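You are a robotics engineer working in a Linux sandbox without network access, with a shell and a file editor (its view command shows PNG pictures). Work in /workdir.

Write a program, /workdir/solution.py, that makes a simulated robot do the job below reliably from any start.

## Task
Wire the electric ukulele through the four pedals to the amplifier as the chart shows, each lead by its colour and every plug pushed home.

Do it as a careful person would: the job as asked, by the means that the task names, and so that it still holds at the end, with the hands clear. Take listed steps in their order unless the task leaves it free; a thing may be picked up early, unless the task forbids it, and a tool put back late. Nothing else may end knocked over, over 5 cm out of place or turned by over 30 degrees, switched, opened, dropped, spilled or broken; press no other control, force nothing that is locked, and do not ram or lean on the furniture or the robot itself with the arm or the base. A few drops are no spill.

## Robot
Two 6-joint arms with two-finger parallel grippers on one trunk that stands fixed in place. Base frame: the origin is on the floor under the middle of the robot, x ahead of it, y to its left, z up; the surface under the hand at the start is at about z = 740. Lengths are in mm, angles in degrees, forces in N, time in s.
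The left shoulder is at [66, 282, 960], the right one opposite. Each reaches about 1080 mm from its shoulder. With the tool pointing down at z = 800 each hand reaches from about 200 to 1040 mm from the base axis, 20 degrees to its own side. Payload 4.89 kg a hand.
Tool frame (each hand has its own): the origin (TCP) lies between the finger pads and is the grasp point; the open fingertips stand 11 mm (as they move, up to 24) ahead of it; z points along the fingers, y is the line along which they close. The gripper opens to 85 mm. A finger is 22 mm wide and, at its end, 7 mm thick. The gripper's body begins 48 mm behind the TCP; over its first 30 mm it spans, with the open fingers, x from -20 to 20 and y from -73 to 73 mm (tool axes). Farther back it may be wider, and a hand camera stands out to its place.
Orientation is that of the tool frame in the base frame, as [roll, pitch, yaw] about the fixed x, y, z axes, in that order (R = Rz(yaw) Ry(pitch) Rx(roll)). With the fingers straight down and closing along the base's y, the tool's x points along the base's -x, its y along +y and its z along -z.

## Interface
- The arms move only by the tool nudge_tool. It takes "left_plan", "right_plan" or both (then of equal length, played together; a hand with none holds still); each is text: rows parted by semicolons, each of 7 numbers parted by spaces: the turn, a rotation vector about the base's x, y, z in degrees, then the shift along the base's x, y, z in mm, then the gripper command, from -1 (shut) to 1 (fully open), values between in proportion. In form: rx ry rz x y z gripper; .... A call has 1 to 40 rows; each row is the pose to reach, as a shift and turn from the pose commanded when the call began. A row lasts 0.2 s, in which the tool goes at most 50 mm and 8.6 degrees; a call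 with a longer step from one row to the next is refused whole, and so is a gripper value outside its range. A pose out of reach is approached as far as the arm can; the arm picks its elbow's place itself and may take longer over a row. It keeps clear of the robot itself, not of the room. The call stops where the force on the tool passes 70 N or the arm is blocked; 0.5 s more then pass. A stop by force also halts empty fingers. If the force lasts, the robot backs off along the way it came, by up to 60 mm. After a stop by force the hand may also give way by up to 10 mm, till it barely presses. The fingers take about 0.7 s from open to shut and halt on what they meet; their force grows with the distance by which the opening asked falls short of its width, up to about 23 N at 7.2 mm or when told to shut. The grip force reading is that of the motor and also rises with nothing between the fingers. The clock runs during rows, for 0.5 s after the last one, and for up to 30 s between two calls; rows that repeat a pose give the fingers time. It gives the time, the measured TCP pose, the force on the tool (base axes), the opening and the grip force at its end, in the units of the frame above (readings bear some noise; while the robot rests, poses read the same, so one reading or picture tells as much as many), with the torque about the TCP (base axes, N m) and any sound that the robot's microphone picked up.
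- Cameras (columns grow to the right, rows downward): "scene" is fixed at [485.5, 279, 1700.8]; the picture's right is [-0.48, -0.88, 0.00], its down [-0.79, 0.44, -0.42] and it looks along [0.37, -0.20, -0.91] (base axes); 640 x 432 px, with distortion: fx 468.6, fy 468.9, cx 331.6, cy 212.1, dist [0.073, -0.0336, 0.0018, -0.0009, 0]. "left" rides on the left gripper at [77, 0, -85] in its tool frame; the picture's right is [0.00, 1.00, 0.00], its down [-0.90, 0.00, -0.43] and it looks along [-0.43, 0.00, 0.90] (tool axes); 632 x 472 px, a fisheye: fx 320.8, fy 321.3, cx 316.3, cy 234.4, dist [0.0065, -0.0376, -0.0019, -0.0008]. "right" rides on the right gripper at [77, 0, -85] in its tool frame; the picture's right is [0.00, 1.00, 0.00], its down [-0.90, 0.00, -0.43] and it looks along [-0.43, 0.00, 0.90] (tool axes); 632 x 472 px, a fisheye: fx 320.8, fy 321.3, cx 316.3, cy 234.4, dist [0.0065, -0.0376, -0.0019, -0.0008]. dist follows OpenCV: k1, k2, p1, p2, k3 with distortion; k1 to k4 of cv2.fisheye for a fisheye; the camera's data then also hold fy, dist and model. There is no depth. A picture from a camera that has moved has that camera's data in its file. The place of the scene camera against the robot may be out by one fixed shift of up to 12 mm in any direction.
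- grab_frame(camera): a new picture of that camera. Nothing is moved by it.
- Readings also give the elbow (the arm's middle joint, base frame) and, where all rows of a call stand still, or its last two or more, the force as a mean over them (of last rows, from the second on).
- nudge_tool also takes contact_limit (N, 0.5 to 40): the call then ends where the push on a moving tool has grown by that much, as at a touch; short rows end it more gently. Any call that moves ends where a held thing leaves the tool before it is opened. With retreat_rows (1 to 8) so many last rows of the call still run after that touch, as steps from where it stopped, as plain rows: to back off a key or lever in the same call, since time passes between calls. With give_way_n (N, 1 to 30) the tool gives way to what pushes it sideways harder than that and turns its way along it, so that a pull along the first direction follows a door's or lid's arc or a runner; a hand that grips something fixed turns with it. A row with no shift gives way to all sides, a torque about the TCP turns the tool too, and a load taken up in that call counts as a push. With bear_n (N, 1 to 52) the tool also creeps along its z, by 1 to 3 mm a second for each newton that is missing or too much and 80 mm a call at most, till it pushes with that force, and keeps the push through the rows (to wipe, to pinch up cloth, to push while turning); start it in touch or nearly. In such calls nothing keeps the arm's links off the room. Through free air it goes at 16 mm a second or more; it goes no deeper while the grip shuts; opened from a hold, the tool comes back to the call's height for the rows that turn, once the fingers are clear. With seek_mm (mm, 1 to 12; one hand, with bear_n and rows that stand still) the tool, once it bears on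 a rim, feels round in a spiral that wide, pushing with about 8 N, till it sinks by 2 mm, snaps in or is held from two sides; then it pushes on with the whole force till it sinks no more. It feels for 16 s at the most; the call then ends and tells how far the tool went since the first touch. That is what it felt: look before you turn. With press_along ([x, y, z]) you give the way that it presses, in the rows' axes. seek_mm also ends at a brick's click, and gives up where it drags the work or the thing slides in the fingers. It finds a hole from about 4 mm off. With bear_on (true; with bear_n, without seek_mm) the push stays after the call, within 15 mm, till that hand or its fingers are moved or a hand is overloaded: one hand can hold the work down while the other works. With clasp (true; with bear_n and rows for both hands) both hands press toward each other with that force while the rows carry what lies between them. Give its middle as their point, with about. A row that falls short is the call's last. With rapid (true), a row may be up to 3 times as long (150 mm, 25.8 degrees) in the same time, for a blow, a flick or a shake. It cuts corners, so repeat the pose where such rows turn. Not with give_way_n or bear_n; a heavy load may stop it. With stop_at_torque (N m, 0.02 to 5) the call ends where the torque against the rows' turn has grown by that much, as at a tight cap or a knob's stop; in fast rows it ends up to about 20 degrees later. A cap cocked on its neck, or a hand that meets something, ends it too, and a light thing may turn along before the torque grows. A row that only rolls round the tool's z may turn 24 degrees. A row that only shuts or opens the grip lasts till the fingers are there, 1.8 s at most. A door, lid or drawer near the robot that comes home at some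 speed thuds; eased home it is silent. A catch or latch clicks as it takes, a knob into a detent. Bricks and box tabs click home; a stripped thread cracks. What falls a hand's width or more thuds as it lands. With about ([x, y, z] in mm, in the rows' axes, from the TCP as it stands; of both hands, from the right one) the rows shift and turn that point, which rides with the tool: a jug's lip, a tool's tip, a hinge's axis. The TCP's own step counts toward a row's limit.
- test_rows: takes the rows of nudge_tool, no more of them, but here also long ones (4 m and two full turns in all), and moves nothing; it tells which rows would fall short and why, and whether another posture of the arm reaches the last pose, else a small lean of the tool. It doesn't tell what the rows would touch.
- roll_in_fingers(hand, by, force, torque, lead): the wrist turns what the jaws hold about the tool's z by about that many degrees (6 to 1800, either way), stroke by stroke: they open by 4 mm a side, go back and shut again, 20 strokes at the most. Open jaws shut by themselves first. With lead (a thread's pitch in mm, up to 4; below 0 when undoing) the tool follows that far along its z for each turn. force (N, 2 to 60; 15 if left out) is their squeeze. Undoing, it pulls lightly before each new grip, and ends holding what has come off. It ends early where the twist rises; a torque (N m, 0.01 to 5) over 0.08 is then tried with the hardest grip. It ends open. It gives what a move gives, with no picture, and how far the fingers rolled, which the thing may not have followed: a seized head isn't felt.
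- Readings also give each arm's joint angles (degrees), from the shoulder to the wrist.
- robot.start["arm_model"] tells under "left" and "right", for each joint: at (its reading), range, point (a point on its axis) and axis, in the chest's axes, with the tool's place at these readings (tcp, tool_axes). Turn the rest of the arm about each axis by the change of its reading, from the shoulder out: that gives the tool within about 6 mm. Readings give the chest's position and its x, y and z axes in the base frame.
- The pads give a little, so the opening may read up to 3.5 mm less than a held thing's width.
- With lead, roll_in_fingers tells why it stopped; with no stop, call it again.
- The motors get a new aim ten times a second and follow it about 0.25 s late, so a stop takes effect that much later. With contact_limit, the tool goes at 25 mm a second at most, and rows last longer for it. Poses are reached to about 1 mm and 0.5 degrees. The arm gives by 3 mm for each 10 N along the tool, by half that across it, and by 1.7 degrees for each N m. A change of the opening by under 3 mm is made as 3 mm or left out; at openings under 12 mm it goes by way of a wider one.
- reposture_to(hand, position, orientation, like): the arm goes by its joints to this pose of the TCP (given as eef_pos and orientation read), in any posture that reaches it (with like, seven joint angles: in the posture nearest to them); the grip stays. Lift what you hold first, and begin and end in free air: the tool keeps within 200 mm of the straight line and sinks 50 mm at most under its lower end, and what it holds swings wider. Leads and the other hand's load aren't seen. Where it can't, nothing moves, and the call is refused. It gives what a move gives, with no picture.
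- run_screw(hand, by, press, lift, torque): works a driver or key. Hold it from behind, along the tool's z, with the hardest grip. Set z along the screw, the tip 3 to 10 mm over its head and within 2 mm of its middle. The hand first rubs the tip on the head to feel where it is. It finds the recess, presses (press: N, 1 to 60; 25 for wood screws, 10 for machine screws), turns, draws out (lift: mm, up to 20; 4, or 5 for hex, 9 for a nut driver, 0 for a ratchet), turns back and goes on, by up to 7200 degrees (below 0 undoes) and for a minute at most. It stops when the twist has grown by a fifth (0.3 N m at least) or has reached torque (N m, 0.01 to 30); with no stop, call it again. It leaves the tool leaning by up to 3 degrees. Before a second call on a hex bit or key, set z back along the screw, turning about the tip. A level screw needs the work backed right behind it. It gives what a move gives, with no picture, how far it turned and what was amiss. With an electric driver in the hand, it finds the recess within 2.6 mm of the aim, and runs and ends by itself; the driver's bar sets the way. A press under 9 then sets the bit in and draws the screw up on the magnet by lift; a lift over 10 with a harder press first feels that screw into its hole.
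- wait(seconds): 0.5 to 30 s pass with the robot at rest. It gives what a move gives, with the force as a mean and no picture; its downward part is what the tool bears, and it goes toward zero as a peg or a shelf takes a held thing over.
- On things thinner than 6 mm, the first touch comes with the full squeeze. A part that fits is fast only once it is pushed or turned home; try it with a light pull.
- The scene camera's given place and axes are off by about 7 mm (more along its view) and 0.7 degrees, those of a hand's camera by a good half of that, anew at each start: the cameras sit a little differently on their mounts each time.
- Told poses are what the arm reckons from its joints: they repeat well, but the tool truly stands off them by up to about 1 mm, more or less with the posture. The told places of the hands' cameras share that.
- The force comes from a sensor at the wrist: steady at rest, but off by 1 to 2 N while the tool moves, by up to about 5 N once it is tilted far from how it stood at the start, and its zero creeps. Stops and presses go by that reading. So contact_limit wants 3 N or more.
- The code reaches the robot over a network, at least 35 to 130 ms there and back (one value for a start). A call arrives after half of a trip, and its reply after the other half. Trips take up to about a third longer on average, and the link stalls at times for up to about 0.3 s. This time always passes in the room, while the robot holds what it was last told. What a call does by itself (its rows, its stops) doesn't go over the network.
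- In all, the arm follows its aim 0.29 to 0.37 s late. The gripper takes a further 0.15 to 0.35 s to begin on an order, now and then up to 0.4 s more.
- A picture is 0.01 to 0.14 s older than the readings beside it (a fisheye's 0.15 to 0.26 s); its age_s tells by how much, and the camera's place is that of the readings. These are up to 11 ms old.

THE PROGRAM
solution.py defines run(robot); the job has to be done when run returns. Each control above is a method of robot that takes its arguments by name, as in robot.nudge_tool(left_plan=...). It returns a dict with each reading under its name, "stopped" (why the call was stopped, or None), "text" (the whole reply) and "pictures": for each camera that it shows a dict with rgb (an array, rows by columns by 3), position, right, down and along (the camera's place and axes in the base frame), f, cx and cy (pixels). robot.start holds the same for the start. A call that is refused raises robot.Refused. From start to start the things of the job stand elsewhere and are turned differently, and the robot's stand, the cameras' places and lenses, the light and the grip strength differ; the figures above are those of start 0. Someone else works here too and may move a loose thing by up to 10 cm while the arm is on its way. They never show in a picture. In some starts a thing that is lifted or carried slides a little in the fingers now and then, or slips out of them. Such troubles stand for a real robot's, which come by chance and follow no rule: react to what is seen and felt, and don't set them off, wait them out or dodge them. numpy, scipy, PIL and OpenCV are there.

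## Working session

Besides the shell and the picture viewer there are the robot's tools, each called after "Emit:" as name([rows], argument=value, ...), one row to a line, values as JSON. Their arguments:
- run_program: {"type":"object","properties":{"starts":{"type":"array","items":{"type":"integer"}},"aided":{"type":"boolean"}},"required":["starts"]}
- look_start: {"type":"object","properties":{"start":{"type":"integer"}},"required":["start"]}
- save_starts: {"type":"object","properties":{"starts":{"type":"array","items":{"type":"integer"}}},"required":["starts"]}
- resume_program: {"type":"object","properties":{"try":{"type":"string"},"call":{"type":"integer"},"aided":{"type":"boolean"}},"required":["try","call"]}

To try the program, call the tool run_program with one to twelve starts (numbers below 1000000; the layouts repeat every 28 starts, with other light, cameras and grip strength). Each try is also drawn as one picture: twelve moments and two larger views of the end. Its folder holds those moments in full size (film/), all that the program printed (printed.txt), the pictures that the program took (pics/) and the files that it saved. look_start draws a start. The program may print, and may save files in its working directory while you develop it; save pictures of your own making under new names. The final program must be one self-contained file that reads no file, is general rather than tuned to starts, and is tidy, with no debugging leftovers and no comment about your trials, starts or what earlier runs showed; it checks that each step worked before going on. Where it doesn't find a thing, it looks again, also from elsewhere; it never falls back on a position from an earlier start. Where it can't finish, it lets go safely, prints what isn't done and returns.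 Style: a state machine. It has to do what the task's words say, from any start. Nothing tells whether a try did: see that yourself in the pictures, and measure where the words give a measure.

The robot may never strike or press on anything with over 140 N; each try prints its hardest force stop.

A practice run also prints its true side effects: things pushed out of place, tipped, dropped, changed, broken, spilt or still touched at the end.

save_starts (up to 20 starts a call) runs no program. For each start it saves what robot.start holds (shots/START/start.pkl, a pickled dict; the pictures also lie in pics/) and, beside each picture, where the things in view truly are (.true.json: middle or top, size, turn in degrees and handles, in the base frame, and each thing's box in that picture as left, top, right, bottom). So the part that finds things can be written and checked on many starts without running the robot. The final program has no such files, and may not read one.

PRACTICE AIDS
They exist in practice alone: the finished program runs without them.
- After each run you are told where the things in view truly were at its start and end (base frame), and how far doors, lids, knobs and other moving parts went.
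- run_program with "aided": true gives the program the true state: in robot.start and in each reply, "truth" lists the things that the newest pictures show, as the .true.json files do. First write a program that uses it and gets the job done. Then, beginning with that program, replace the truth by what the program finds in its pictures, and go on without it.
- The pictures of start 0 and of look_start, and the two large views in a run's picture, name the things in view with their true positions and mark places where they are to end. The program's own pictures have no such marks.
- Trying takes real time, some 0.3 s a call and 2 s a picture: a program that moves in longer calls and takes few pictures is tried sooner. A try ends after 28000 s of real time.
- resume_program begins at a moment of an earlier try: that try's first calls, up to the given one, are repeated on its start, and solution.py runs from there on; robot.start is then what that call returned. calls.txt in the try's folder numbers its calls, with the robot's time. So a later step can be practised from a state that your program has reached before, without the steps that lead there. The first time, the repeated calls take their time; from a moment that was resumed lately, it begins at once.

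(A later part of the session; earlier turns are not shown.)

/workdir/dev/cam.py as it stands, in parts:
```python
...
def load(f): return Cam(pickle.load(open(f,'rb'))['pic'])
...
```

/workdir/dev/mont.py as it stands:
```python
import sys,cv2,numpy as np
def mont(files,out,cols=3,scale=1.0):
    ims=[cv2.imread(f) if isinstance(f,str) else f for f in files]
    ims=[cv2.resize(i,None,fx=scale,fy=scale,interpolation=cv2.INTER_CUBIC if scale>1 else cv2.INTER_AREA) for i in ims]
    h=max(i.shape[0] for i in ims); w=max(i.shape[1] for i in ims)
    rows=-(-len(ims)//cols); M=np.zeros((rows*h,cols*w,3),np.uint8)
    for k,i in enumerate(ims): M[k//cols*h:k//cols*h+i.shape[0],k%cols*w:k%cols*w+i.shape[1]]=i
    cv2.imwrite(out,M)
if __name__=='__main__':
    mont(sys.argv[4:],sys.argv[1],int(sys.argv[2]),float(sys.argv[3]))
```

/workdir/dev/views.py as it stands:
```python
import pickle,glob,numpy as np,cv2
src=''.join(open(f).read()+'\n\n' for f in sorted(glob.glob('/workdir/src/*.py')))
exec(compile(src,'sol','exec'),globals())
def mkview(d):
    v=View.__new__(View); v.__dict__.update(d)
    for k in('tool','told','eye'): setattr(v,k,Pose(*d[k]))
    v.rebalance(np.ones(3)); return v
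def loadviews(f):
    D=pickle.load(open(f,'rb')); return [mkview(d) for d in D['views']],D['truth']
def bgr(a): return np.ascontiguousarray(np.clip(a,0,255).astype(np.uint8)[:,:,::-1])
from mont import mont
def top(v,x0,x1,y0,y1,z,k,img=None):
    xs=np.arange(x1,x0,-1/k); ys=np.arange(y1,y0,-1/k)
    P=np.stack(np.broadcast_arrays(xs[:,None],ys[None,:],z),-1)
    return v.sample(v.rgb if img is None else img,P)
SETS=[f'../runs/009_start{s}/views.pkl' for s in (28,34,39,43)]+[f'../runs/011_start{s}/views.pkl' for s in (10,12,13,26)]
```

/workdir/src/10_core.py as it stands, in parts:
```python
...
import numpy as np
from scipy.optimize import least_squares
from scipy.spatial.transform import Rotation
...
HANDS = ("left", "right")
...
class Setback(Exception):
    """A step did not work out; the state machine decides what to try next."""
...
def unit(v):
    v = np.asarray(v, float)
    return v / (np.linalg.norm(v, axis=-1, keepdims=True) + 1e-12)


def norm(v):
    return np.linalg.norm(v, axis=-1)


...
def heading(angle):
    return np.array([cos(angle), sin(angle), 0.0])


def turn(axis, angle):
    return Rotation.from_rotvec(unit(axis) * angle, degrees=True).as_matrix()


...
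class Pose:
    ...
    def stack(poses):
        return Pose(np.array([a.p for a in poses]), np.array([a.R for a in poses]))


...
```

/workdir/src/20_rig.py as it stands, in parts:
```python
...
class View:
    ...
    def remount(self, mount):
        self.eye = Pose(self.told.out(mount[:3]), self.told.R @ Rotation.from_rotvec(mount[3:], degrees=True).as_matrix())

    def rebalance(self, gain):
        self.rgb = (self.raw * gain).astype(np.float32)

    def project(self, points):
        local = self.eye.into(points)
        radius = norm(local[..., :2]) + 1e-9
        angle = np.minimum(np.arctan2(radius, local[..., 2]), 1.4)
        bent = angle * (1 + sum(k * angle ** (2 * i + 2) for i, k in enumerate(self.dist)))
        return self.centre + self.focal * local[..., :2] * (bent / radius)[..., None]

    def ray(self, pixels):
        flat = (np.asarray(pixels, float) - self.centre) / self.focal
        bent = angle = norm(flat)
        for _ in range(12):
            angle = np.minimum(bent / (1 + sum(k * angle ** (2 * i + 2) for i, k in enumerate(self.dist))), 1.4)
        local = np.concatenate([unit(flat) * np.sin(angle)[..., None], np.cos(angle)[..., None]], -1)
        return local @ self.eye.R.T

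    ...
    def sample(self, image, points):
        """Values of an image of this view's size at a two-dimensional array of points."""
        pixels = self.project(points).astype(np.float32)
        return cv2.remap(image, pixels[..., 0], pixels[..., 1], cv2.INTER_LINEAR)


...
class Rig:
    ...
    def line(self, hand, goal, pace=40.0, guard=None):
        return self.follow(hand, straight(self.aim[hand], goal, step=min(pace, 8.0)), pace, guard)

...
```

View /tmp/a.png

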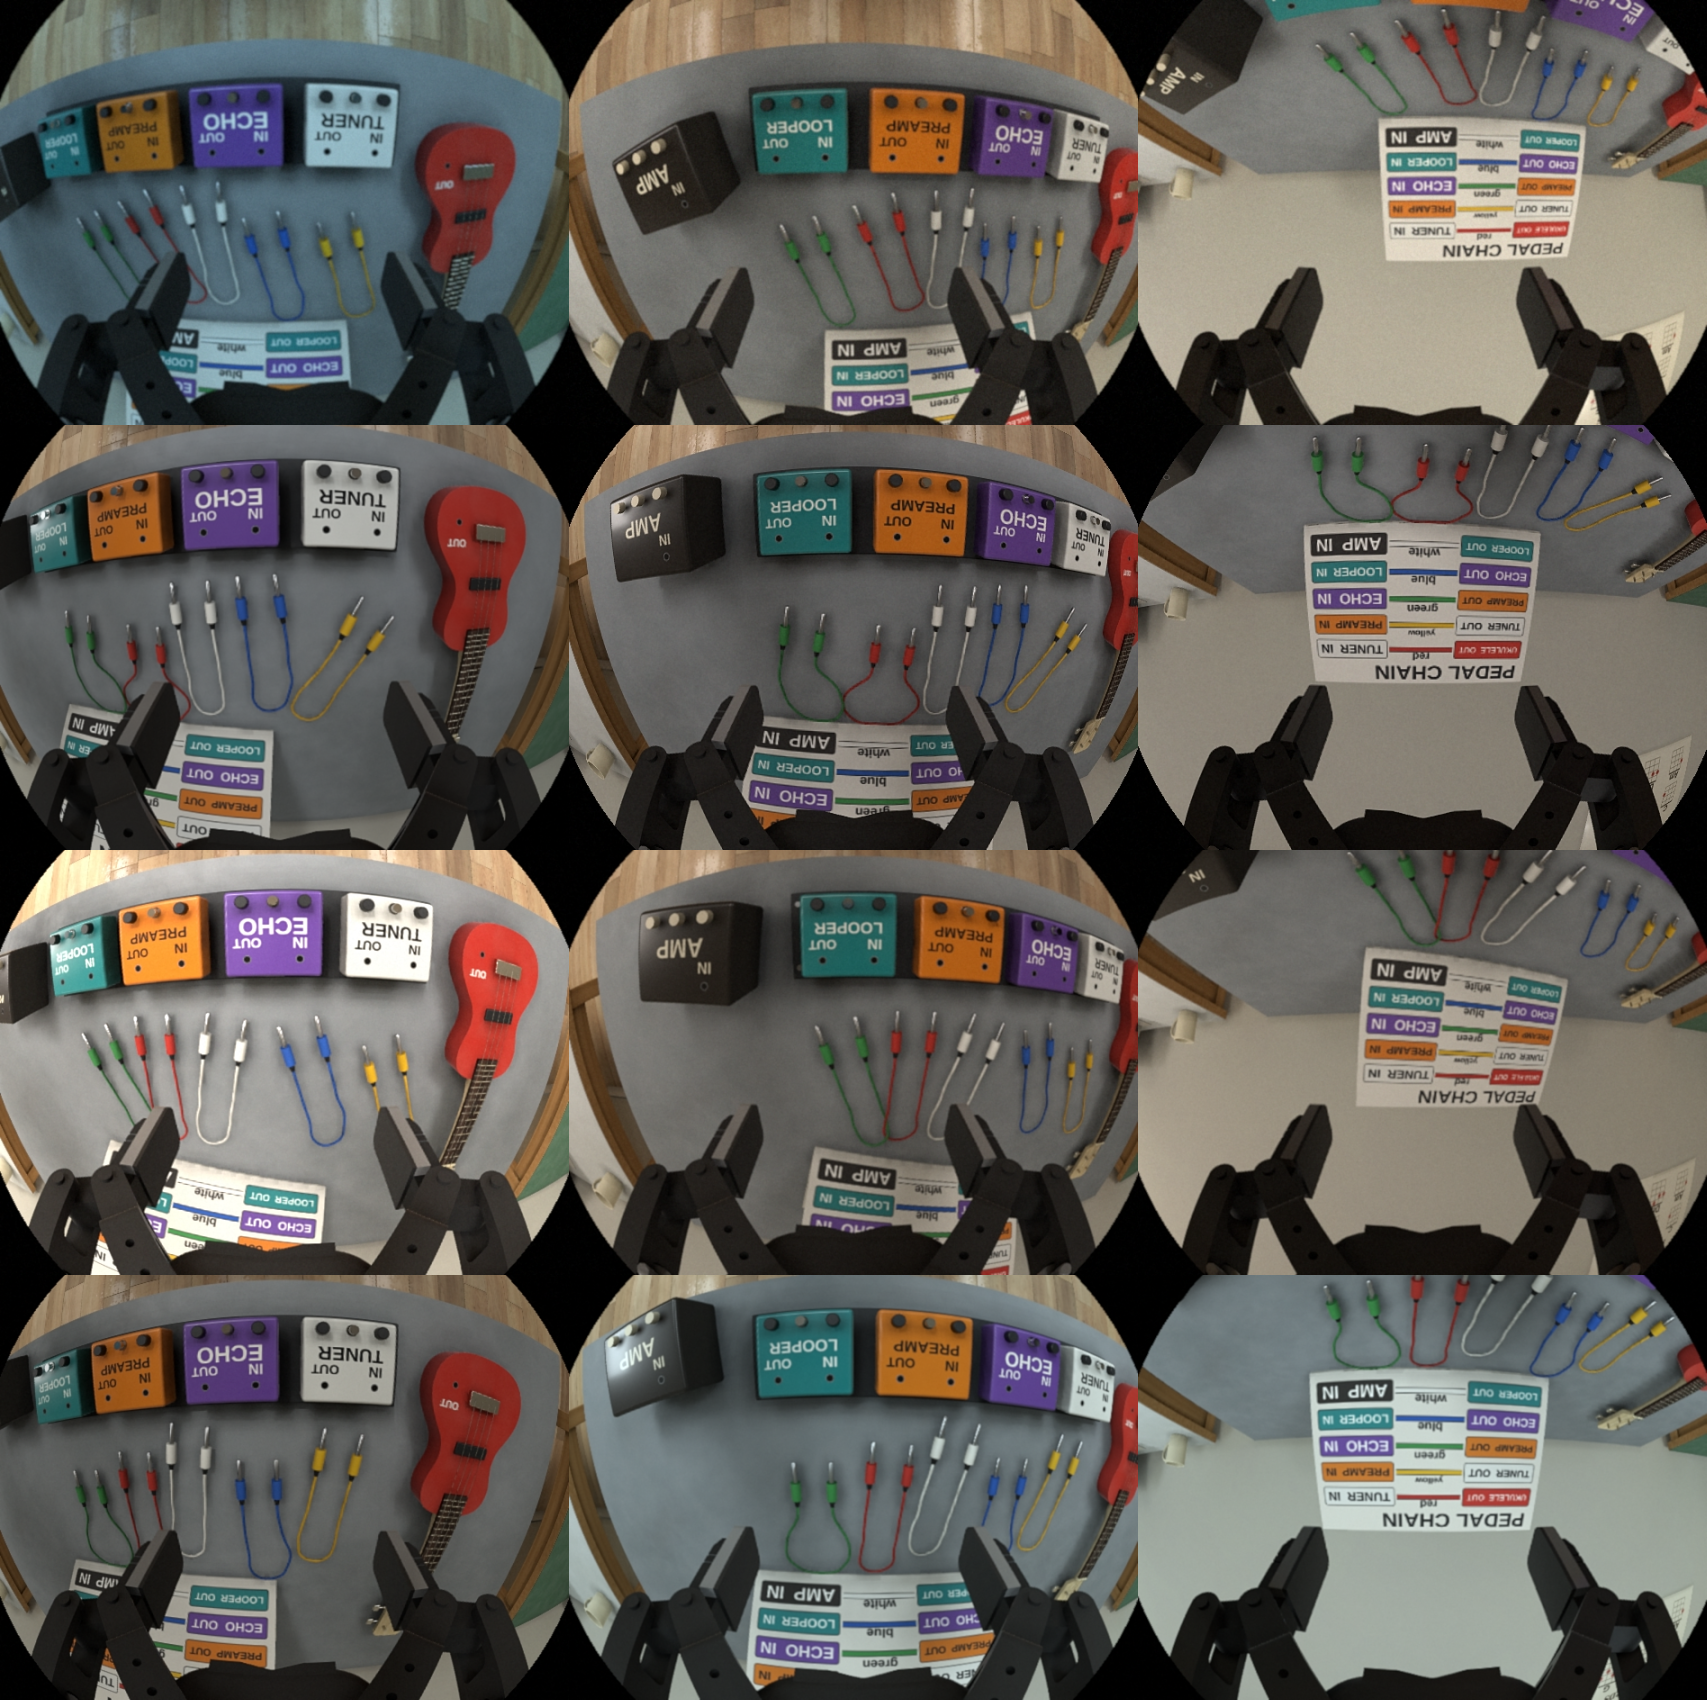

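```bash
cd /workdir/dev && cat > /tmp/t1.py <<'EOF'
from views import *
ims=[]
for f in SETS:
    V,T=loadviews(f)
    y0=np.mean([t['centre'][1] for t in T if t['name']=='white plug']); y0=round(y0/100-0.1)*100+8
    g={}
    for h,i in (('left',2),('right',12)):
        t=top(V[i],770,950,-300 if h=='right' else -100,300 if h=='left' else 100,740,0.5,V[i].raw).reshape(-1,3)
        g[h]=100/np.median(t,axis=0)
    print(f,y0,100/g['left'],100/g['right'])
    for v in V: v.rebalance(g[v.hand])
    ims.append(bgr(top(V[10],620,830,y0+130,y0+480,776,1.5)*1.2))
    ims.append(bgr(top(V[4],620,830,y0-175,y0+175,792,1.5)*1.2))
    ims.append(bgr(top(V[20],620,830,y0-500,y0-150,841,1.5)*1.2))
mont(ims[:12],'/tmp/a.png',3,1.0);mont(ims[12:],'/tmp/b.png',3,1.0)
EOF
python3 -c "exec(open('/tmp/t1.py').read())"
```

```text
../runs/009_start28/views.pkl 108 [126. 132. 141.] [107. 111. 116.]
../runs/009_start34/views.pkl -92 [119. 120. 117.] [126. 125. 113.]
../runs/009_start39/views.pkl -92 [121. 123. 124.] [107. 114. 117.]
../runs/009_start43/views.pkl 108 [100.  98.  90.] [101. 100.  94.]
../runs/011_start10/views.pkl 8 [ 75.  96. 109.] [88. 88. 84.]
../runs/011_start12/views.pkl 8 [ 96.  99. 101.] [84. 83. 82.]
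../runs/011_start13/views.pkl 8 [158. 155. 152.] [93. 91. 87.]
../runs/011_start26/views.pkl 8 [93. 94. 93.] [ 96. 105. 108.]
```

View /tmp/b.png

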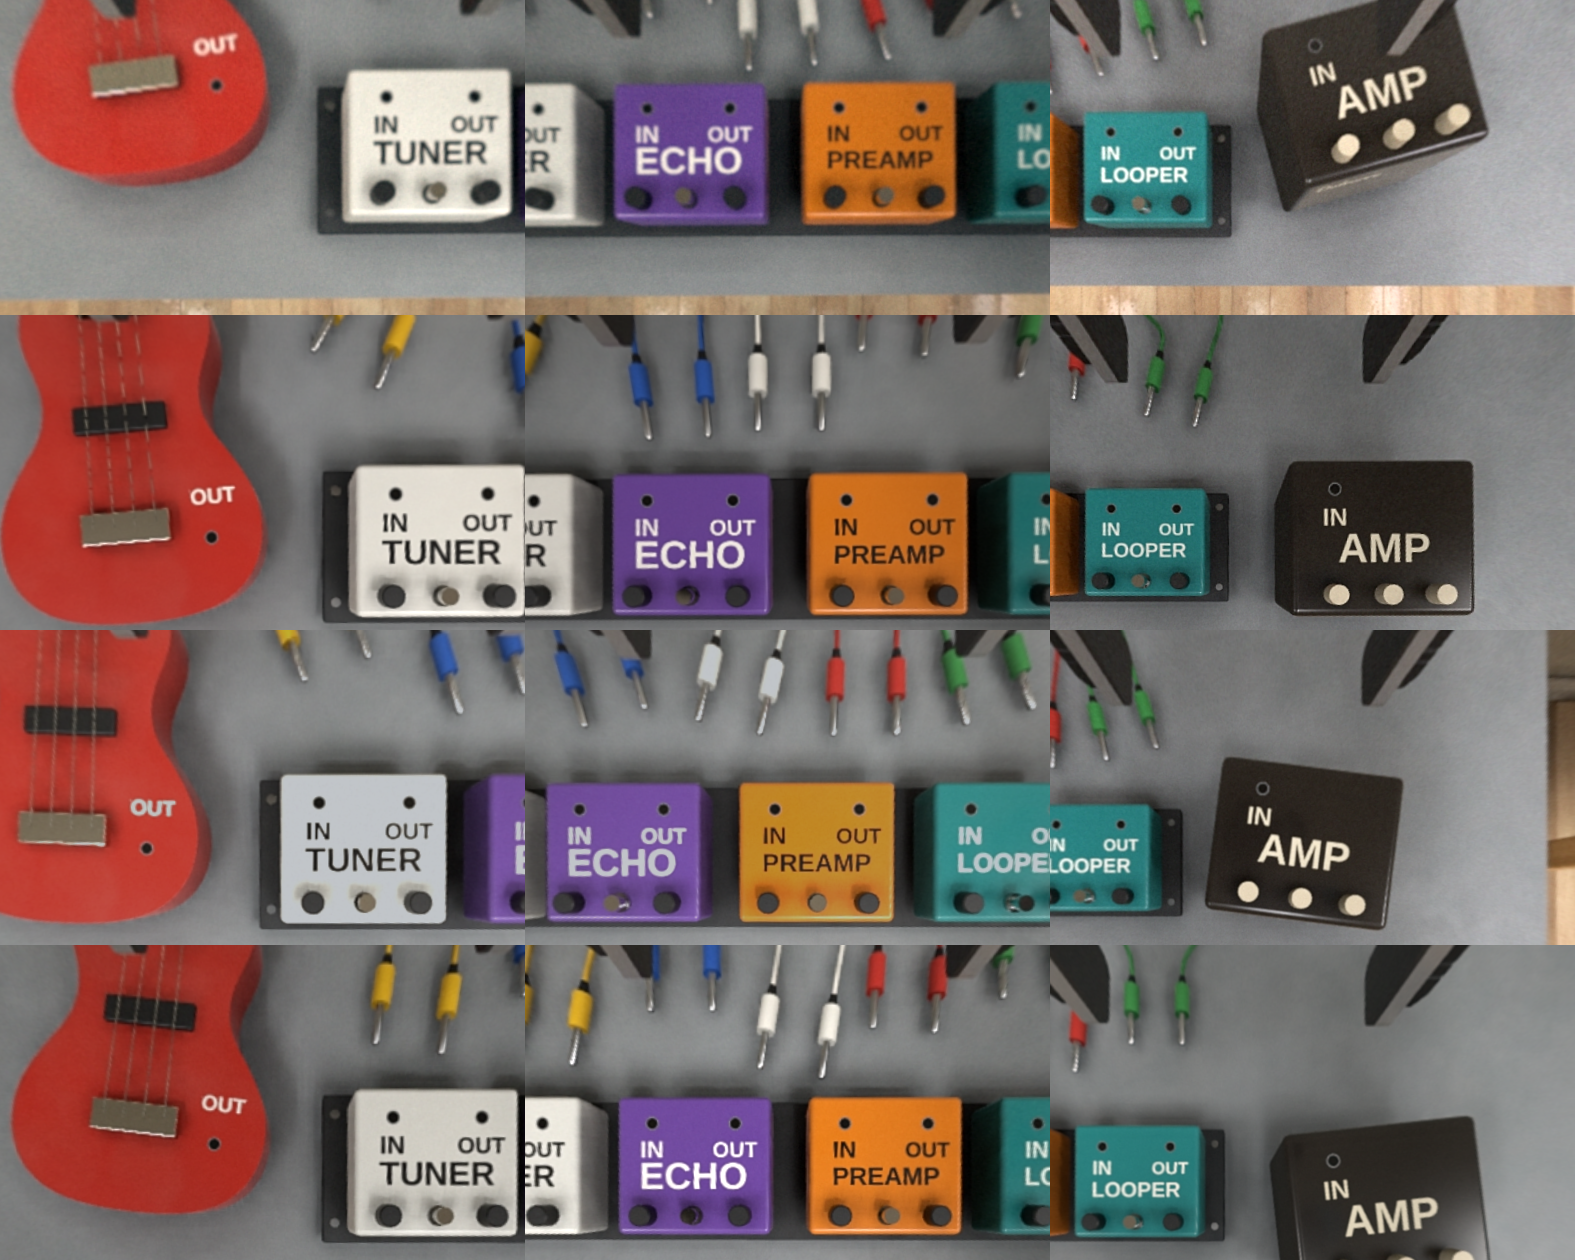

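```bash
cd /workdir && cat > src/30_sight.py <<'EOF'
# ------------------------------------------------------------------------------- colours, patterns

HUES = {"red": (1, 10), "orange": (30, 12), "yellow": (48, 9), "green": (128, 24),
        "teal": (180, 14), "blue": (218, 14), "purple": (267, 18)}


def ramp(value, low, high):
    return np.clip((value - low) / (high - low), 0, 1)


def tint(rgb, colour):
    """How much balanced colours (the table reads 100) look like the named one, from 0 to 1."""
    hue, saturation, value = np.moveaxis(cv2.cvtColor(rgb, cv2.COLOR_RGB2HSV), -1, 0)
    if colour == "white":
        return ramp(rgb.min(axis=-1), 90, 165) * ramp(saturation, 0.4, 0.25)
    if colour == "black":
        return ramp(value, 75, 45)
    middle, width = HUES[colour]
    off = np.abs((hue - middle + 180) % 360 - 180)
    return ramp(saturation, 0.22, 0.5) * ramp(off, width + 7, width) * ramp(value, 18, 32)


def grid(*axes):
    return np.stack(np.meshgrid(*axes, indexing="ij"), -1).astype(float)


def patch(middle, reach, step):
    """A level square of points round a middle."""
    span = np.arange(-reach, reach + step / 2, step)
    return np.asarray(middle, float) + grid(span, span, [0])[:, :, 0]


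def peaks(score, radius, floor):
    """Indices of the local maxima above a floor, the best first."""
    found = np.argwhere((score >= maximum_filter(score, 2 * radius + 1)) & (score > floor))
    return [tuple(i) for i in found[np.argsort(-score[tuple(found.T)])]]


def match(view, image, bright, dim, xs, ys, yaws):
    """Place (x, y, yaw) and contrast of the best fit of a pattern of bright and dim points."""
    points = np.vstack([bright, dim])

    def contrast(places, yaw):
        values = view.sample(image, places[:, None] + points @ turn(Z, yaw).T)
        return values[:, :len(bright)].mean(axis=1) - values[:, len(bright):].mean(axis=1)

    steps = np.array([xs[1] - xs[0], ys[1] - ys[0], yaws[1] - yaws[0]], float)
    for _ in range(3):
        places = grid(xs, ys, [0]).reshape(-1, 3)
        scores = np.array([contrast(places, yaw) for yaw in yaws])
        i, j = np.unravel_index(scores.argmax(), scores.shape)
        best = np.r_[places[j, :2], yaws[i]]
        steps /= 2
        xs, ys, yaws = best[:, None] + steps[:, None] * np.arange(-3, 4)
    return best, scores.max()


# ----------------------------------------------------------------------------------------- sockets

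HOLE_RADIUS, RING_RADIUS, CLEAR_RADIUS = 3.4, 4.6, 8.5


def socket_marks(view, middle, reach, step=0.33):
    """Points on a level face that look like a socket, a dark hole in a ring; each with its score."""
    radius = norm(patch((0, 0, 0), step * round(CLEAR_RADIUS / step), step))
    inside = radius <= CLEAR_RADIUS
    shapes = [np.ones_like(radius)] + [ramp(radius, r - 0.9, r + 0.9) for r in (HOLE_RADIUS, RING_RADIUS)]
    basis, triangle = np.linalg.qr(np.stack([(shape * inside).ravel() for shape in shapes], -1))
    points = patch(middle, reach + CLEAR_RADIUS, step)
    value = view.sample(view.rgb.max(axis=-1), points)
    parts = np.stack([cv2.filter2D(value, -1, b.reshape(radius.shape)) for b in basis.T], -1)
    spread = cv2.filter2D(value * value, -1, inside.astype(float)) - parts[..., 0] ** 2
    rise = parts @ np.linalg.inv(triangle)[1]
    score = (parts[..., 1] ** 2 + parts[..., 2] ** 2) / (spread + 9 * inside.sum()) * (rise > 8)
    score[np.abs(points - middle).max(axis=-1) > reach] = 0
    marks = []
    for i, j in peaks(score, round(4 / step), 0.35):
        near = np.s_[i - 2:i + 3, j - 2:j + 3]
        weight = np.maximum(score[near] - 0.9 * score[i, j], 0)[..., None]
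        marks.append(((points[near] * weight).sum(axis=(0, 1)) / weight.sum(), score[i, j]))
    return marks


def face_tint(view, point, colour):
    """How much the face round a socket has the named colour."""
    ring = point + 7.5 * np.array([[heading(angle) for angle in range(0, 360, 20)]])
    return tint(view.sample(view.rgb, ring), colour).mean()


def adjust_cameras(rig, sightings, points):
    """Fits both cameras' mounts and the points to sightings (view, key, pixel); gives the points."""
    keys = list(points)
    views = list({id(view): view for view, _, _ in sightings}.values())
    guess = np.array([points[key] for key in keys])
    leeway = np.tile([3.0, 3.0, 3.0, 0.4, 0.4, 0.4], 2)

    def misfit(x):
        for view in views:
            view.remount(x[:12].reshape(2, 6)[HANDS.index(view.hand)])
        places = x[12:].reshape(-1, 3)
        errors = [(view.project(places[keys.index(key)]) - pixel) / 0.7 for view, key, pixel in sightings]
        return np.concatenate(errors + [x[:12] / leeway, (places - guess).ravel() / 10])

    x = least_squares(misfit, np.r_[np.zeros(12), guess.ravel()], loss="soft_l1").x
    rig.mount = dict(zip(HANDS, x[:12].reshape(2, 6)))
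    return dict(zip(keys, x[12:].reshape(-1, 3))), np.median(np.abs(misfit(x)))


# ------------------------------------------------------------------------------------------ pedals

PEDALS = ("white", "purple", "orange", "teal")
PEDAL_FACE_Z, PEDAL_SIZE, SOCKET_SPACING = 792.0, (90.0, 100.0, 62.0), 56.0


def find_pedal(views, colour):
    """The two sockets of the pedal of that colour, the left one first."""
    face = grid([-10, 20, 35], [-42, 0, 42], [PEDAL_FACE_Z]).reshape(-1, 3)
    rim = np.vstack([grid(*axes, [PEDAL_FACE_Z]).reshape(-1, 3)
                     for axes in (([-58, 58], [-35, 0, 35]), ([-25, 25], [-70, 70]))])
    fits = []
    for view in views:
        place, score = match(view, cv2.blur(tint(view.rgb, colour), (5, 5)), face, rim,
                             np.arange(600, 840, 8), np.arange(-480, 480, 8), np.arange(-20, 21, 10))
        fits.append((score - abs(place[1] - view.eye.p[1]) / 1000, view, place))
    for _, view, place in sorted(fits, key=lambda fit: -fit[0]):
        marks = [(point, score) for point, score in socket_marks(view, np.r_[place[:2], PEDAL_FACE_Z], 60, 0.5)
                 if face_tint(view, point, colour) > 0.4]
        pairs = [(s + t, a, b) for (a, s), (b, t) in itertools.permutations(marks, 2)
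                 if abs(norm(a - b) - SOCKET_SPACING) < 3 and a[1] - b[1] > 0.8 * SOCKET_SPACING]
        if pairs:
            return max(pairs, key=lambda pair: pair[0])[1:]
    raise Setback(f"the {colour} pedal is not seen")
EOF
sed -i 's/^from scipy.optimize import least_squares/from scipy.ndimage import maximum_filter\nfrom scipy.optimize import least_squares/' src/10_core.py
cd dev; cat >> views.py <<'EOF'
def balanced(f):
    V,T=loadviews(f); g={}
    for h,i in (('left',2),('right',12)):
        t=top(V[i],770,950,-300 if h=='right' else -100,300 if h=='left' else 100,740,0.5,V[i].raw).reshape(-1,3)
        g[h]=100/np.median(t,axis=0)
    for v in V: v.rebalance(g[v.hand])
    return V,T
class FakeRig: pass
def calibrated(f,verbose=False,use=None):
    V,T=balanced(f); pts={}
    for c in PEDALS:
        a,b=find_pedal([V[2],V[12]],c); pts[c,0]=a; pts[c,1]=b
    S=[]
    for i,v in enumerate(V):
        if use and i not in use: continue
        for k,p in pts.items():
            d=v.eye.p-p; 
            if norm(d)>380 or unit(d)[2]<0.55: continue
            m=[x for x in socket_marks(v,p,10) if face_tint(v,x[0],k[0])>0.3]
            if m: S.append((v,k,v.project(m[0][0])))
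    rig=FakeRig(); P,res=adjust_cameras(rig,S,pts)
    for v in V: v.remount(rig.mount[v.hand])
    if verbose:
        e=np.array([v.project(P[k])-px for v,k,px in S])
        print(f,len(S),'res',round(res,2),'rms',np.sqrt((e**2).mean()).round(2),'max',np.abs(e).max().round(1)); print('  ',{h:m.round(2).tolist() for h,m in rig.mount.items()}); print('  ',np.array(list(P.values())).round(1).tolist())
    return V,T,P,rig
EOF
python3 -c "
from views import *
import time
out={}
for f in SETS:
    t=time.time(); V,T,P,rig=calibrated(f,True); print(time.time()-t)
    out[f]=(rig.mount,P)
pickle.dump(out,open('/tmp/cal.pkl','wb'))
"
```

```text
../runs/009_start28/views.pkl 92 res 0.23 rms 0.26 max 1.2
   {'left': [-0.81, 2.27, -10.07, 0.22, 0.19, 0.08], 'right': [3.49, -3.98, 0.15, 0.04, 0.08, 0.08]}
   [[712.6, 332.3, 791.9], [712.6, 276.4, 791.7], [712.7, 202.6, 791.5], [712.8, 146.6, 791.4], [712.8, 72.7, 791.4], [712.8, 16.7, 791.4], [712.8, -57.3, 791.7], [712.7, -113.2, 791.4]]
2.374429702758789
../runs/009_start34/views.pkl 92 res 0.31 rms 0.4 max 1.1
   {'left': [2.65, 0.53, 3.82, 0.32, 0.19, 0.02], 'right': [-3.0, -1.48, -0.75, -0.05, 0.48, -0.56]}
   [[712.9, 132.5, 791.6], [712.9, 76.6, 791.2], [713.1, 2.5, 791.0], [713.3, -53.5, 791.1], [713.5, -127.5, 791.0], [713.8, -183.6, 790.9], [714.0, -257.7, 790.9], [714.1, -313.7, 790.8]]
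2.4127984046936035
../runs/009_start39/views.pkl 83 res 0.25 rms 0.39 max 2.3
   {'left': [-3.82, 4.2, -14.11, 0.31, 0.19, 0.06], 'right': [-1.22, -0.29, 5.29, -0.08, -0.08, -0.07]}
   [[713.4, 182.1, 791.2], [713.4, 126.6, 791.0], [713.5, 52.4, 790.9], [713.4, -3.7, 791.0], [713.5, -77.7, 791.0], [713.5, -133.7, 791.1], [713.6, -207.8, 791.4], [713.6, -263.8, 791.4]]
2.477552890777588
../runs/009_start43/views.pkl 81 res 0.3 rms 0.39 max 2.0
   {'left': [-1.52, 0.65, -12.14, -0.01, 0.15, 0.06], 'right': [3.78, -0.2, 3.55, 0.41, 0.15, 0.53]}
   [[712.7, 282.9, 790.8], [712.8, 227.0, 790.6], [712.8, 152.9, 790.6], [712.7, 96.8, 790.9], [712.3, 22.4, 791.7], [712.1, -33.7, 791.9], [712.2, -107.5, 791.7], [712.2, -163.7, 791.9]]
2.532846450805664
../runs/011_start10/views.pkl 93 res 0.32 rms 0.4 max 1.3
   {'left': [-0.22, 3.76, -0.66, -0.22, -0.13, 0.22], 'right': [1.27, -2.91, 3.83, 0.11, 0.24, 0.13]}
   [[764.0, 232.8, 790.4], [764.1, 176.7, 790.3], [764.3, 102.7, 790.2], [764.3, 46.6, 790.1], [764.2, -27.6, 790.2], [764.1, -83.8, 790.5], [763.9, -157.8, 790.8], [763.8, -213.7, 791.0]]
2.3370025157928467
../runs/011_start12/views.pkl 93 res 0.22 rms 0.21 max 0.6
   {'left': [1.76, 3.15, 8.06, -0.23, 0.12, 0.27], 'right': [0.11, -2.25, -4.17, -0.32, -0.12, -0.07]}
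   [[712.9, 232.3, 791.4], [712.9, 176.5, 791.2], [712.8, 102.4, 791.2], [712.6, 46.3, 791.4], [712.5, -27.7, 791.6], [712.5, -83.6, 791.6], [712.4, -157.4, 791.6], [712.5, -213.4, 791.4]]
2.474855661392212
../runs/011_start13/views.pkl 91 res 0.36 rms 0.41 max 1.5
   {'left': [3.82, 3.82, 2.61, 0.46, 0.25, 0.13], 'right': [-0.35, -1.27, -5.09, -0.5, 0.14, 0.06]}
   [[713.3, 281.3, 791.8], [713.4, 225.3, 792.0], [713.2, 151.4, 791.9], [713.1, 95.4, 792.0], [713.1, 21.7, 792.0], [713.2, -34.2, 792.1], [713.5, -107.9, 791.8], [713.6, -163.8, 791.8]]
2.440241813659668
../runs/011_start26/views.pkl 89 res 0.27 rms 0.35 max 1.4
   {'left': [3.13, 2.8, -0.42, 0.11, 0.12, 0.01], 'right': [-1.96, 1.85, 7.12, -0.68, -0.19, -0.1]}
   [[713.9, 233.2, 790.9], [713.8, 177.2, 790.6], [713.8, 103.2, 790.8], [713.8, 47.2, 790.9], [713.4, -26.5, 791.6], [713.5, -82.6, 791.3], [713.5, -156.5, 791.3], [713.4, -212.6, 791.0]]
2.531733512878418
```

```bash
cd /workdir && sed -i 's/leeway = np.tile(\[3.0, 3.0, 3.0, 0.4, 0.4, 0.4\], 2)/leeway = np.tile([3.0, 3.0, 8.0, 0.4, 0.4, 0.4], 2)/' src/30_sight.py && cd dev && cat > /tmp/t2.py <<'EOF'
from views import *
out={}
ims=[]
for f in SETS:
    V,T,P,rig=calibrated(f); out[f]=(rig.mount,P)
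    for i in (3,13):
        v=V[i]
        loc=grid([11],np.arange(-60,60,1/7),np.arange(22,-8,-1/7))[0].transpose(1,0,2)
        im=bgr(v.sample(v.rgb,v.tool.p+loc@v.tool.R.T))
        for y in (-42.5,42.5): cv2.line(im,(int((y+60)*7),0),(int((y+60)*7),400),(0,0,255),1)
        cv2.line(im,(0,77),(900,77),(0,0,255),1)
        ims.append(np.hstack([im[:,50:230],im[:,610:790]]))
pickle.dump(out,open('/tmp/cal.pkl','wb'))
mont(ims,'/tmp/a.png',4,1.0)
EOF
python3 -c "exec(open('/tmp/t2.py').read())"
```

```text
(no output)
```

View /tmp/a.png

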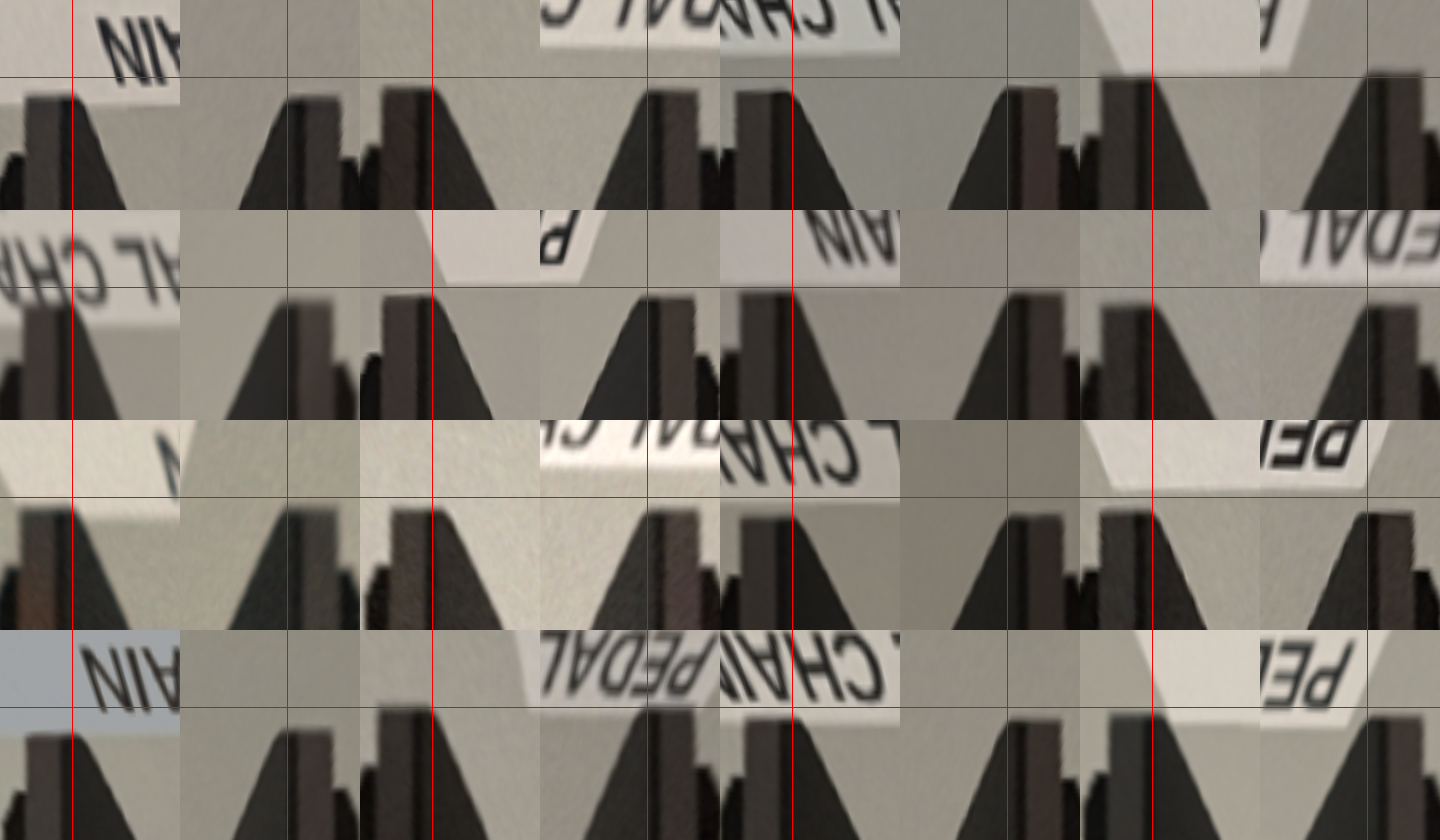

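```bash
cd /workdir/dev && cat >> views.py <<'EOF'
def cal(f):
    V,T=balanced(f); m,P=pickle.load(open('/tmp/cal.pkl','rb'))[f]
    for v in V: v.remount(m[v.hand])
    return V,T,P
def tri(obs):
    A=np.zeros((3,3));b=np.zeros(3)
    for c,uv in obs:
        d=c.ray(uv); Q=np.eye(3)-np.outer(d,d); A+=Q;b+=Q@c.eye.p
    p=np.linalg.solve(A,b); return p,[np.round(c.project(p)-uv,1).tolist() for c,uv in obs]
EOF
cat > /tmp/t3.py <<'EOF'
from views import *
V,T,P=cal(SETS[5])
amp=[t for t in T if 'amp' in t['name']][0]; print(amp)
# chart labels by colour blobs in both chart views
obs={}
for i in (3,13):
    v=V[i]
    for c in ('teal','purple','orange','red','black'):
        m=cv2.morphologyEx((tint(v.rgb,c)>0.4).astype(np.uint8),cv2.MORPH_CLOSE,np.ones((5,5)))
        n,l,st,ce=cv2.connectedComponentsWithStats(m)
        b=sorted([(s[0]+s[2]/2-0.5,s[1]+s[3]/2-0.5,s[2],s[3]) for s in st[1:] if 600<s[4]<3000 and s[2]>2.2*s[3] and s[1]>90 and s[1]<290])
        print(i,c,b)
        for k,x in enumerate(b): obs.setdefault((c,k),[]).append((v,np.array(x[:2])))
for k,o in obs.items():
    if len(o)==2: print(k,tri(o))
c=amp['centre']
ims=[bgr(top(V[20],c[0]-80,c[0]+80,c[1]-80,c[1]+80,841,5)*1.3),bgr(top(V[21],c[0]-80,c[0]+80,c[1]-80,c[1]+80,841,5)*1.3)]
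mont(ims,'/tmp/a.png',2,1.0)
for f in SETS:
    V,T,P=cal(f)
    amp=[t for t in T if 'amp' in t['name']]
    for name,idx,z,mid in (('amp',(20,21),841,np.array(amp[0]['centre'][:2])+[35,33] if amp else None),('uke',(10,11),776,P['white',0][:2]+[0,105])):
        if mid is None: continue
        o=[]
        for i in idx:
            m=socket_marks(V[i],np.r_[mid,z],25 if name=='amp' else 40); print('   ',name,[(p.round(1).tolist(),round(s,2)) for p,s in m[:3]])
            if m: o.append((V[i],V[i].project(m[0][0])))
        if len(o)==2:
            p,e=tri(o); print(name,p.round(1),e, (turn(Z,amp[0]['yaw']+90).T@(p-amp[0]['centre'])).round(1) if name=='amp' else '')
EOF
python3 -c "exec(open('/tmp/t3.py').read())"; grep -h -A12 '"wiring chart"' ../shots/12/pics/*scene.true.json | tr -d ' \n' | cut -c1-400
```

```text
{'name': 'practice amplifier', 'centre': [681.0, -368.0, 795.0], 'size': [130.0, 110.0, 111.0], 'yaw': -90.0, 'tilt': 0, 'foot_top_z': [740.0, 851.0]}
3 teal [(np.float64(121.0), np.float64(166.0), np.int32(61), np.int32(25)), (np.float64(267.5), np.float64(129.5), np.int32(86), np.int32(24))]
3 purple [(np.float64(123.5), np.float64(193.0), np.int32(62), np.int32(21)), (np.float64(267.5), np.float64(160.5), np.int32(84), np.int32(22))]
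3 orange [(np.float64(160.5), np.float64(220.0), np.int32(130), np.int32(21)), (np.float64(268.0), np.float64(190.5), np.int32(85), np.int32(24))]
3 red [(np.float64(236.0), np.float64(246.5), np.int32(145), np.int32(20))]
3 black [(np.float64(119.0), np.float64(138.5), np.int32(63), np.int32(28))]
13 teal [(np.float64(234.0), np.float64(162.5), np.int32(83), np.int32(24)), (np.float64(398.5), np.float64(137.0), np.int32(80), np.int32(27))]
13 purple [(np.float64(235.0), np.float64(192.5), np.int32(81), np.int32(22)), (np.float64(396.5), np.float64(166.5), np.int32(78), np.int32(26))]
13 orange [(np.float64(273.5), np.float64(221.0), np.int32(156), np.int32(23)), (np.float64(394.0), np.float64(195.0), np.int32(79), np.int32(25))]
13 red [(np.float64(352.0), np.float64(249.5), np.int32(147), np.int32(20))]
13 black [(np.float64(233.5), np.float64(132.0), np.int32(84), np.int32(25))]
('teal', 0) (array([1058.29614993, -229.33255205,  814.60768627]), [[0.0, 0.6], [0.0, -0.6]])
('teal', 1) (array([1052.65476206,   29.87569813,  772.74839677]), [[-0.0, 0.5], [0.0, -0.5]])
('purple', 0) (array([1080.27523347, -230.0946567 ,  856.92474599]), [[-0.0, 0.7], [0.0, -0.8]])
('purple', 1) (array([1075.98011827,   28.53525905,  814.93982055]), [[-0.0, 0.4], [0.0, -0.4]])
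('orange', 0) (array([1128.60035927, -173.08895403,  894.80981897]), [[0.0, -0.0], [-0.0, 0.0]])
('orange', 1) (array([1100.45884983,   27.32956606,  856.18946491]), [[-0.0, 0.2], [0.0, -0.2]])
('red', 0) (array([1164.31369913,  -37.60265801,  938.08226859]), [[-0.0, 0.5], [0.0, -0.5]])
('black', 0) (array([1034.055167  , -227.86896376,  773.25214085]), [[0.0, 0.5], [0.0, -0.6]])
    amp [([755.1, -216.1, 841.0], np.float64(0.87))]
    amp [([754.6, -216.2, 841.0], np.float64(0.59))]
amp [ 755.5 -216.2  840.4] [[0.0, -0.0], [-0.0, 0.0]] [32.2 34.2 45.4]
    uke [([713.7, 442.5, 776.0], np.float64(0.98)), ([740.0, 451.7, 776.0], np.float64(0.63))]
    uke [([714.5, 442.4, 776.0], np.float64(0.98)), ([740.7, 451.7, 776.0], np.float64(0.53))]
uke [713.4 442.3 777.4] [[0.2, 0.1], [-0.2, -0.1]] 
    amp [([761.8, -396.8, 841.0], np.float64(0.82))]
    amp [([760.9, -397.5, 841.0], np.float64(0.57))]
amp [ 762.6 -397.1  839.8] [[-0.2, 0.1], [0.2, -0.1]] [33.1 33.6 44.8]
    uke [([676.2, 236.5, 776.0], np.float64(0.99)), ([702.4, 245.9, 776.0], np.float64(0.61))]
    uke [([676.3, 235.9, 776.0], np.float64(0.99)), ([702.4, 245.3, 776.0], np.float64(0.64))]
uke [676.  236.2 776.8] [[-0.3, -0.1], [0.3, 0.1]] 
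    amp [([740.8, -368.4, 841.0], np.float64(0.87))]
    amp [([739.6, -368.9, 841.0], np.float64(0.82))]
amp [ 741.5 -368.4  839.6] [[0.0, -0.0], [-0.0, 0.0]] [32.8 33.5 44.6]
    uke [([709.8, 295.9, 776.0], np.float64(0.97)), ([736.6, 302.7, 776.0], np.float64(0.54)), ([726.1, 320.6, 776.0], np.float64(0.37))]
    uke [([709.8, 296.0, 776.0], np.float64(0.96)), ([736.7, 302.8, 776.0], np.float64(0.51)), ([727.5, 320.3, 776.0], np.float64(0.4))]
uke [709.8 296.  776. ] [[0.1, 0.0], [-0.1, -0.0]] 
    amp [([714.0, -262.0, 841.0], np.float64(0.85))]
    amp [([713.1, -262.0, 841.0], np.float64(0.69))]
amp [ 714.3 -262.5  840. ] [[0.1, -0.1], [-0.1, 0.1]] [32.1 33.7 45. ]
    uke [([693.6, 402.3, 776.0], np.float64(0.98)), ([721.1, 406.2, 776.0], np.float64(0.6))]
    uke [([693.8, 402.2, 776.0], np.float64(0.98)), ([721.1, 406.2, 776.0], np.float64(0.62))]
uke [693.5 402.3 776.3] [[0.0, 0.0], [-0.0, -0.0]] 
    amp [([794.4, -315.0, 841.0], np.float64(0.81))]
    amp [([792.6, -315.6, 841.0], np.float64(0.58))]
amp [ 795.9 -315.5  839.1] [[0.0, -0.0], [-0.0, 0.0]] [32.6 33.2 44.1]
    uke [([779.1, 343.7, 776.0], np.float64(0.96))]
    uke [([778.8, 343.5, 776.0], np.float64(0.94)), ([779.4, 371.8, 776.0], np.float64(0.44))]
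uke [779.1 343.6 775.7] [[-0.1, -0.1], [0.1, 0.1]] 
    amp [([712.7, -333.0, 841.0], np.float64(0.8))]
    amp [([711.5, -333.8, 841.0], np.float64(0.83))]
amp [ 713.3 -333.8  839.2] [[-0.2, 0.1], [0.2, -0.1]] [32.3 34.2 44.2]
    uke [([688.9, 348.5, 776.0], np.float64(0.99)), ([715.3, 357.1, 776.0], np.float64(0.66))]
    uke [([689.4, 348.1, 776.0], np.float64(0.99)), ([716.0, 356.7, 776.0], np.float64(0.64))]
uke [688.7 348.1 777.3] [[-0.1, -0.0], [0.1, 0.0]] 
    amp [([724.7, -283.6, 841.0], np.float64(0.89))]
    amp [([724.4, -284.3, 841.0], np.float64(0.73))]
amp [ 725.1 -283.9  840.3] [[-0.4, 0.2], [0.3, -0.1]] [33.2 33.4 45.3]
    uke [([687.2, 395.3, 776.0], np.float64(0.99))]
    uke [([687.9, 395.1, 776.0], np.float64(0.98)), ([715.4, 400.4, 776.0], np.float64(0.4))]
uke [687.1 394.8 777.4] [[-0.0, -0.0], [0.0, 0.0]] 
    uke [([699.6, 349.5, 776.0], np.float64(0.98)), ([727.3, 352.6, 776.0], np.float64(0.62))]
    uke [([699.9, 349.4, 776.0], np.float64(0.98)), ([727.6, 352.5, 776.0], np.float64(0.61))]
uke [699.5 349.4 776.6] [[0.0, 0.0], [-0.0, -0.0]] 
```

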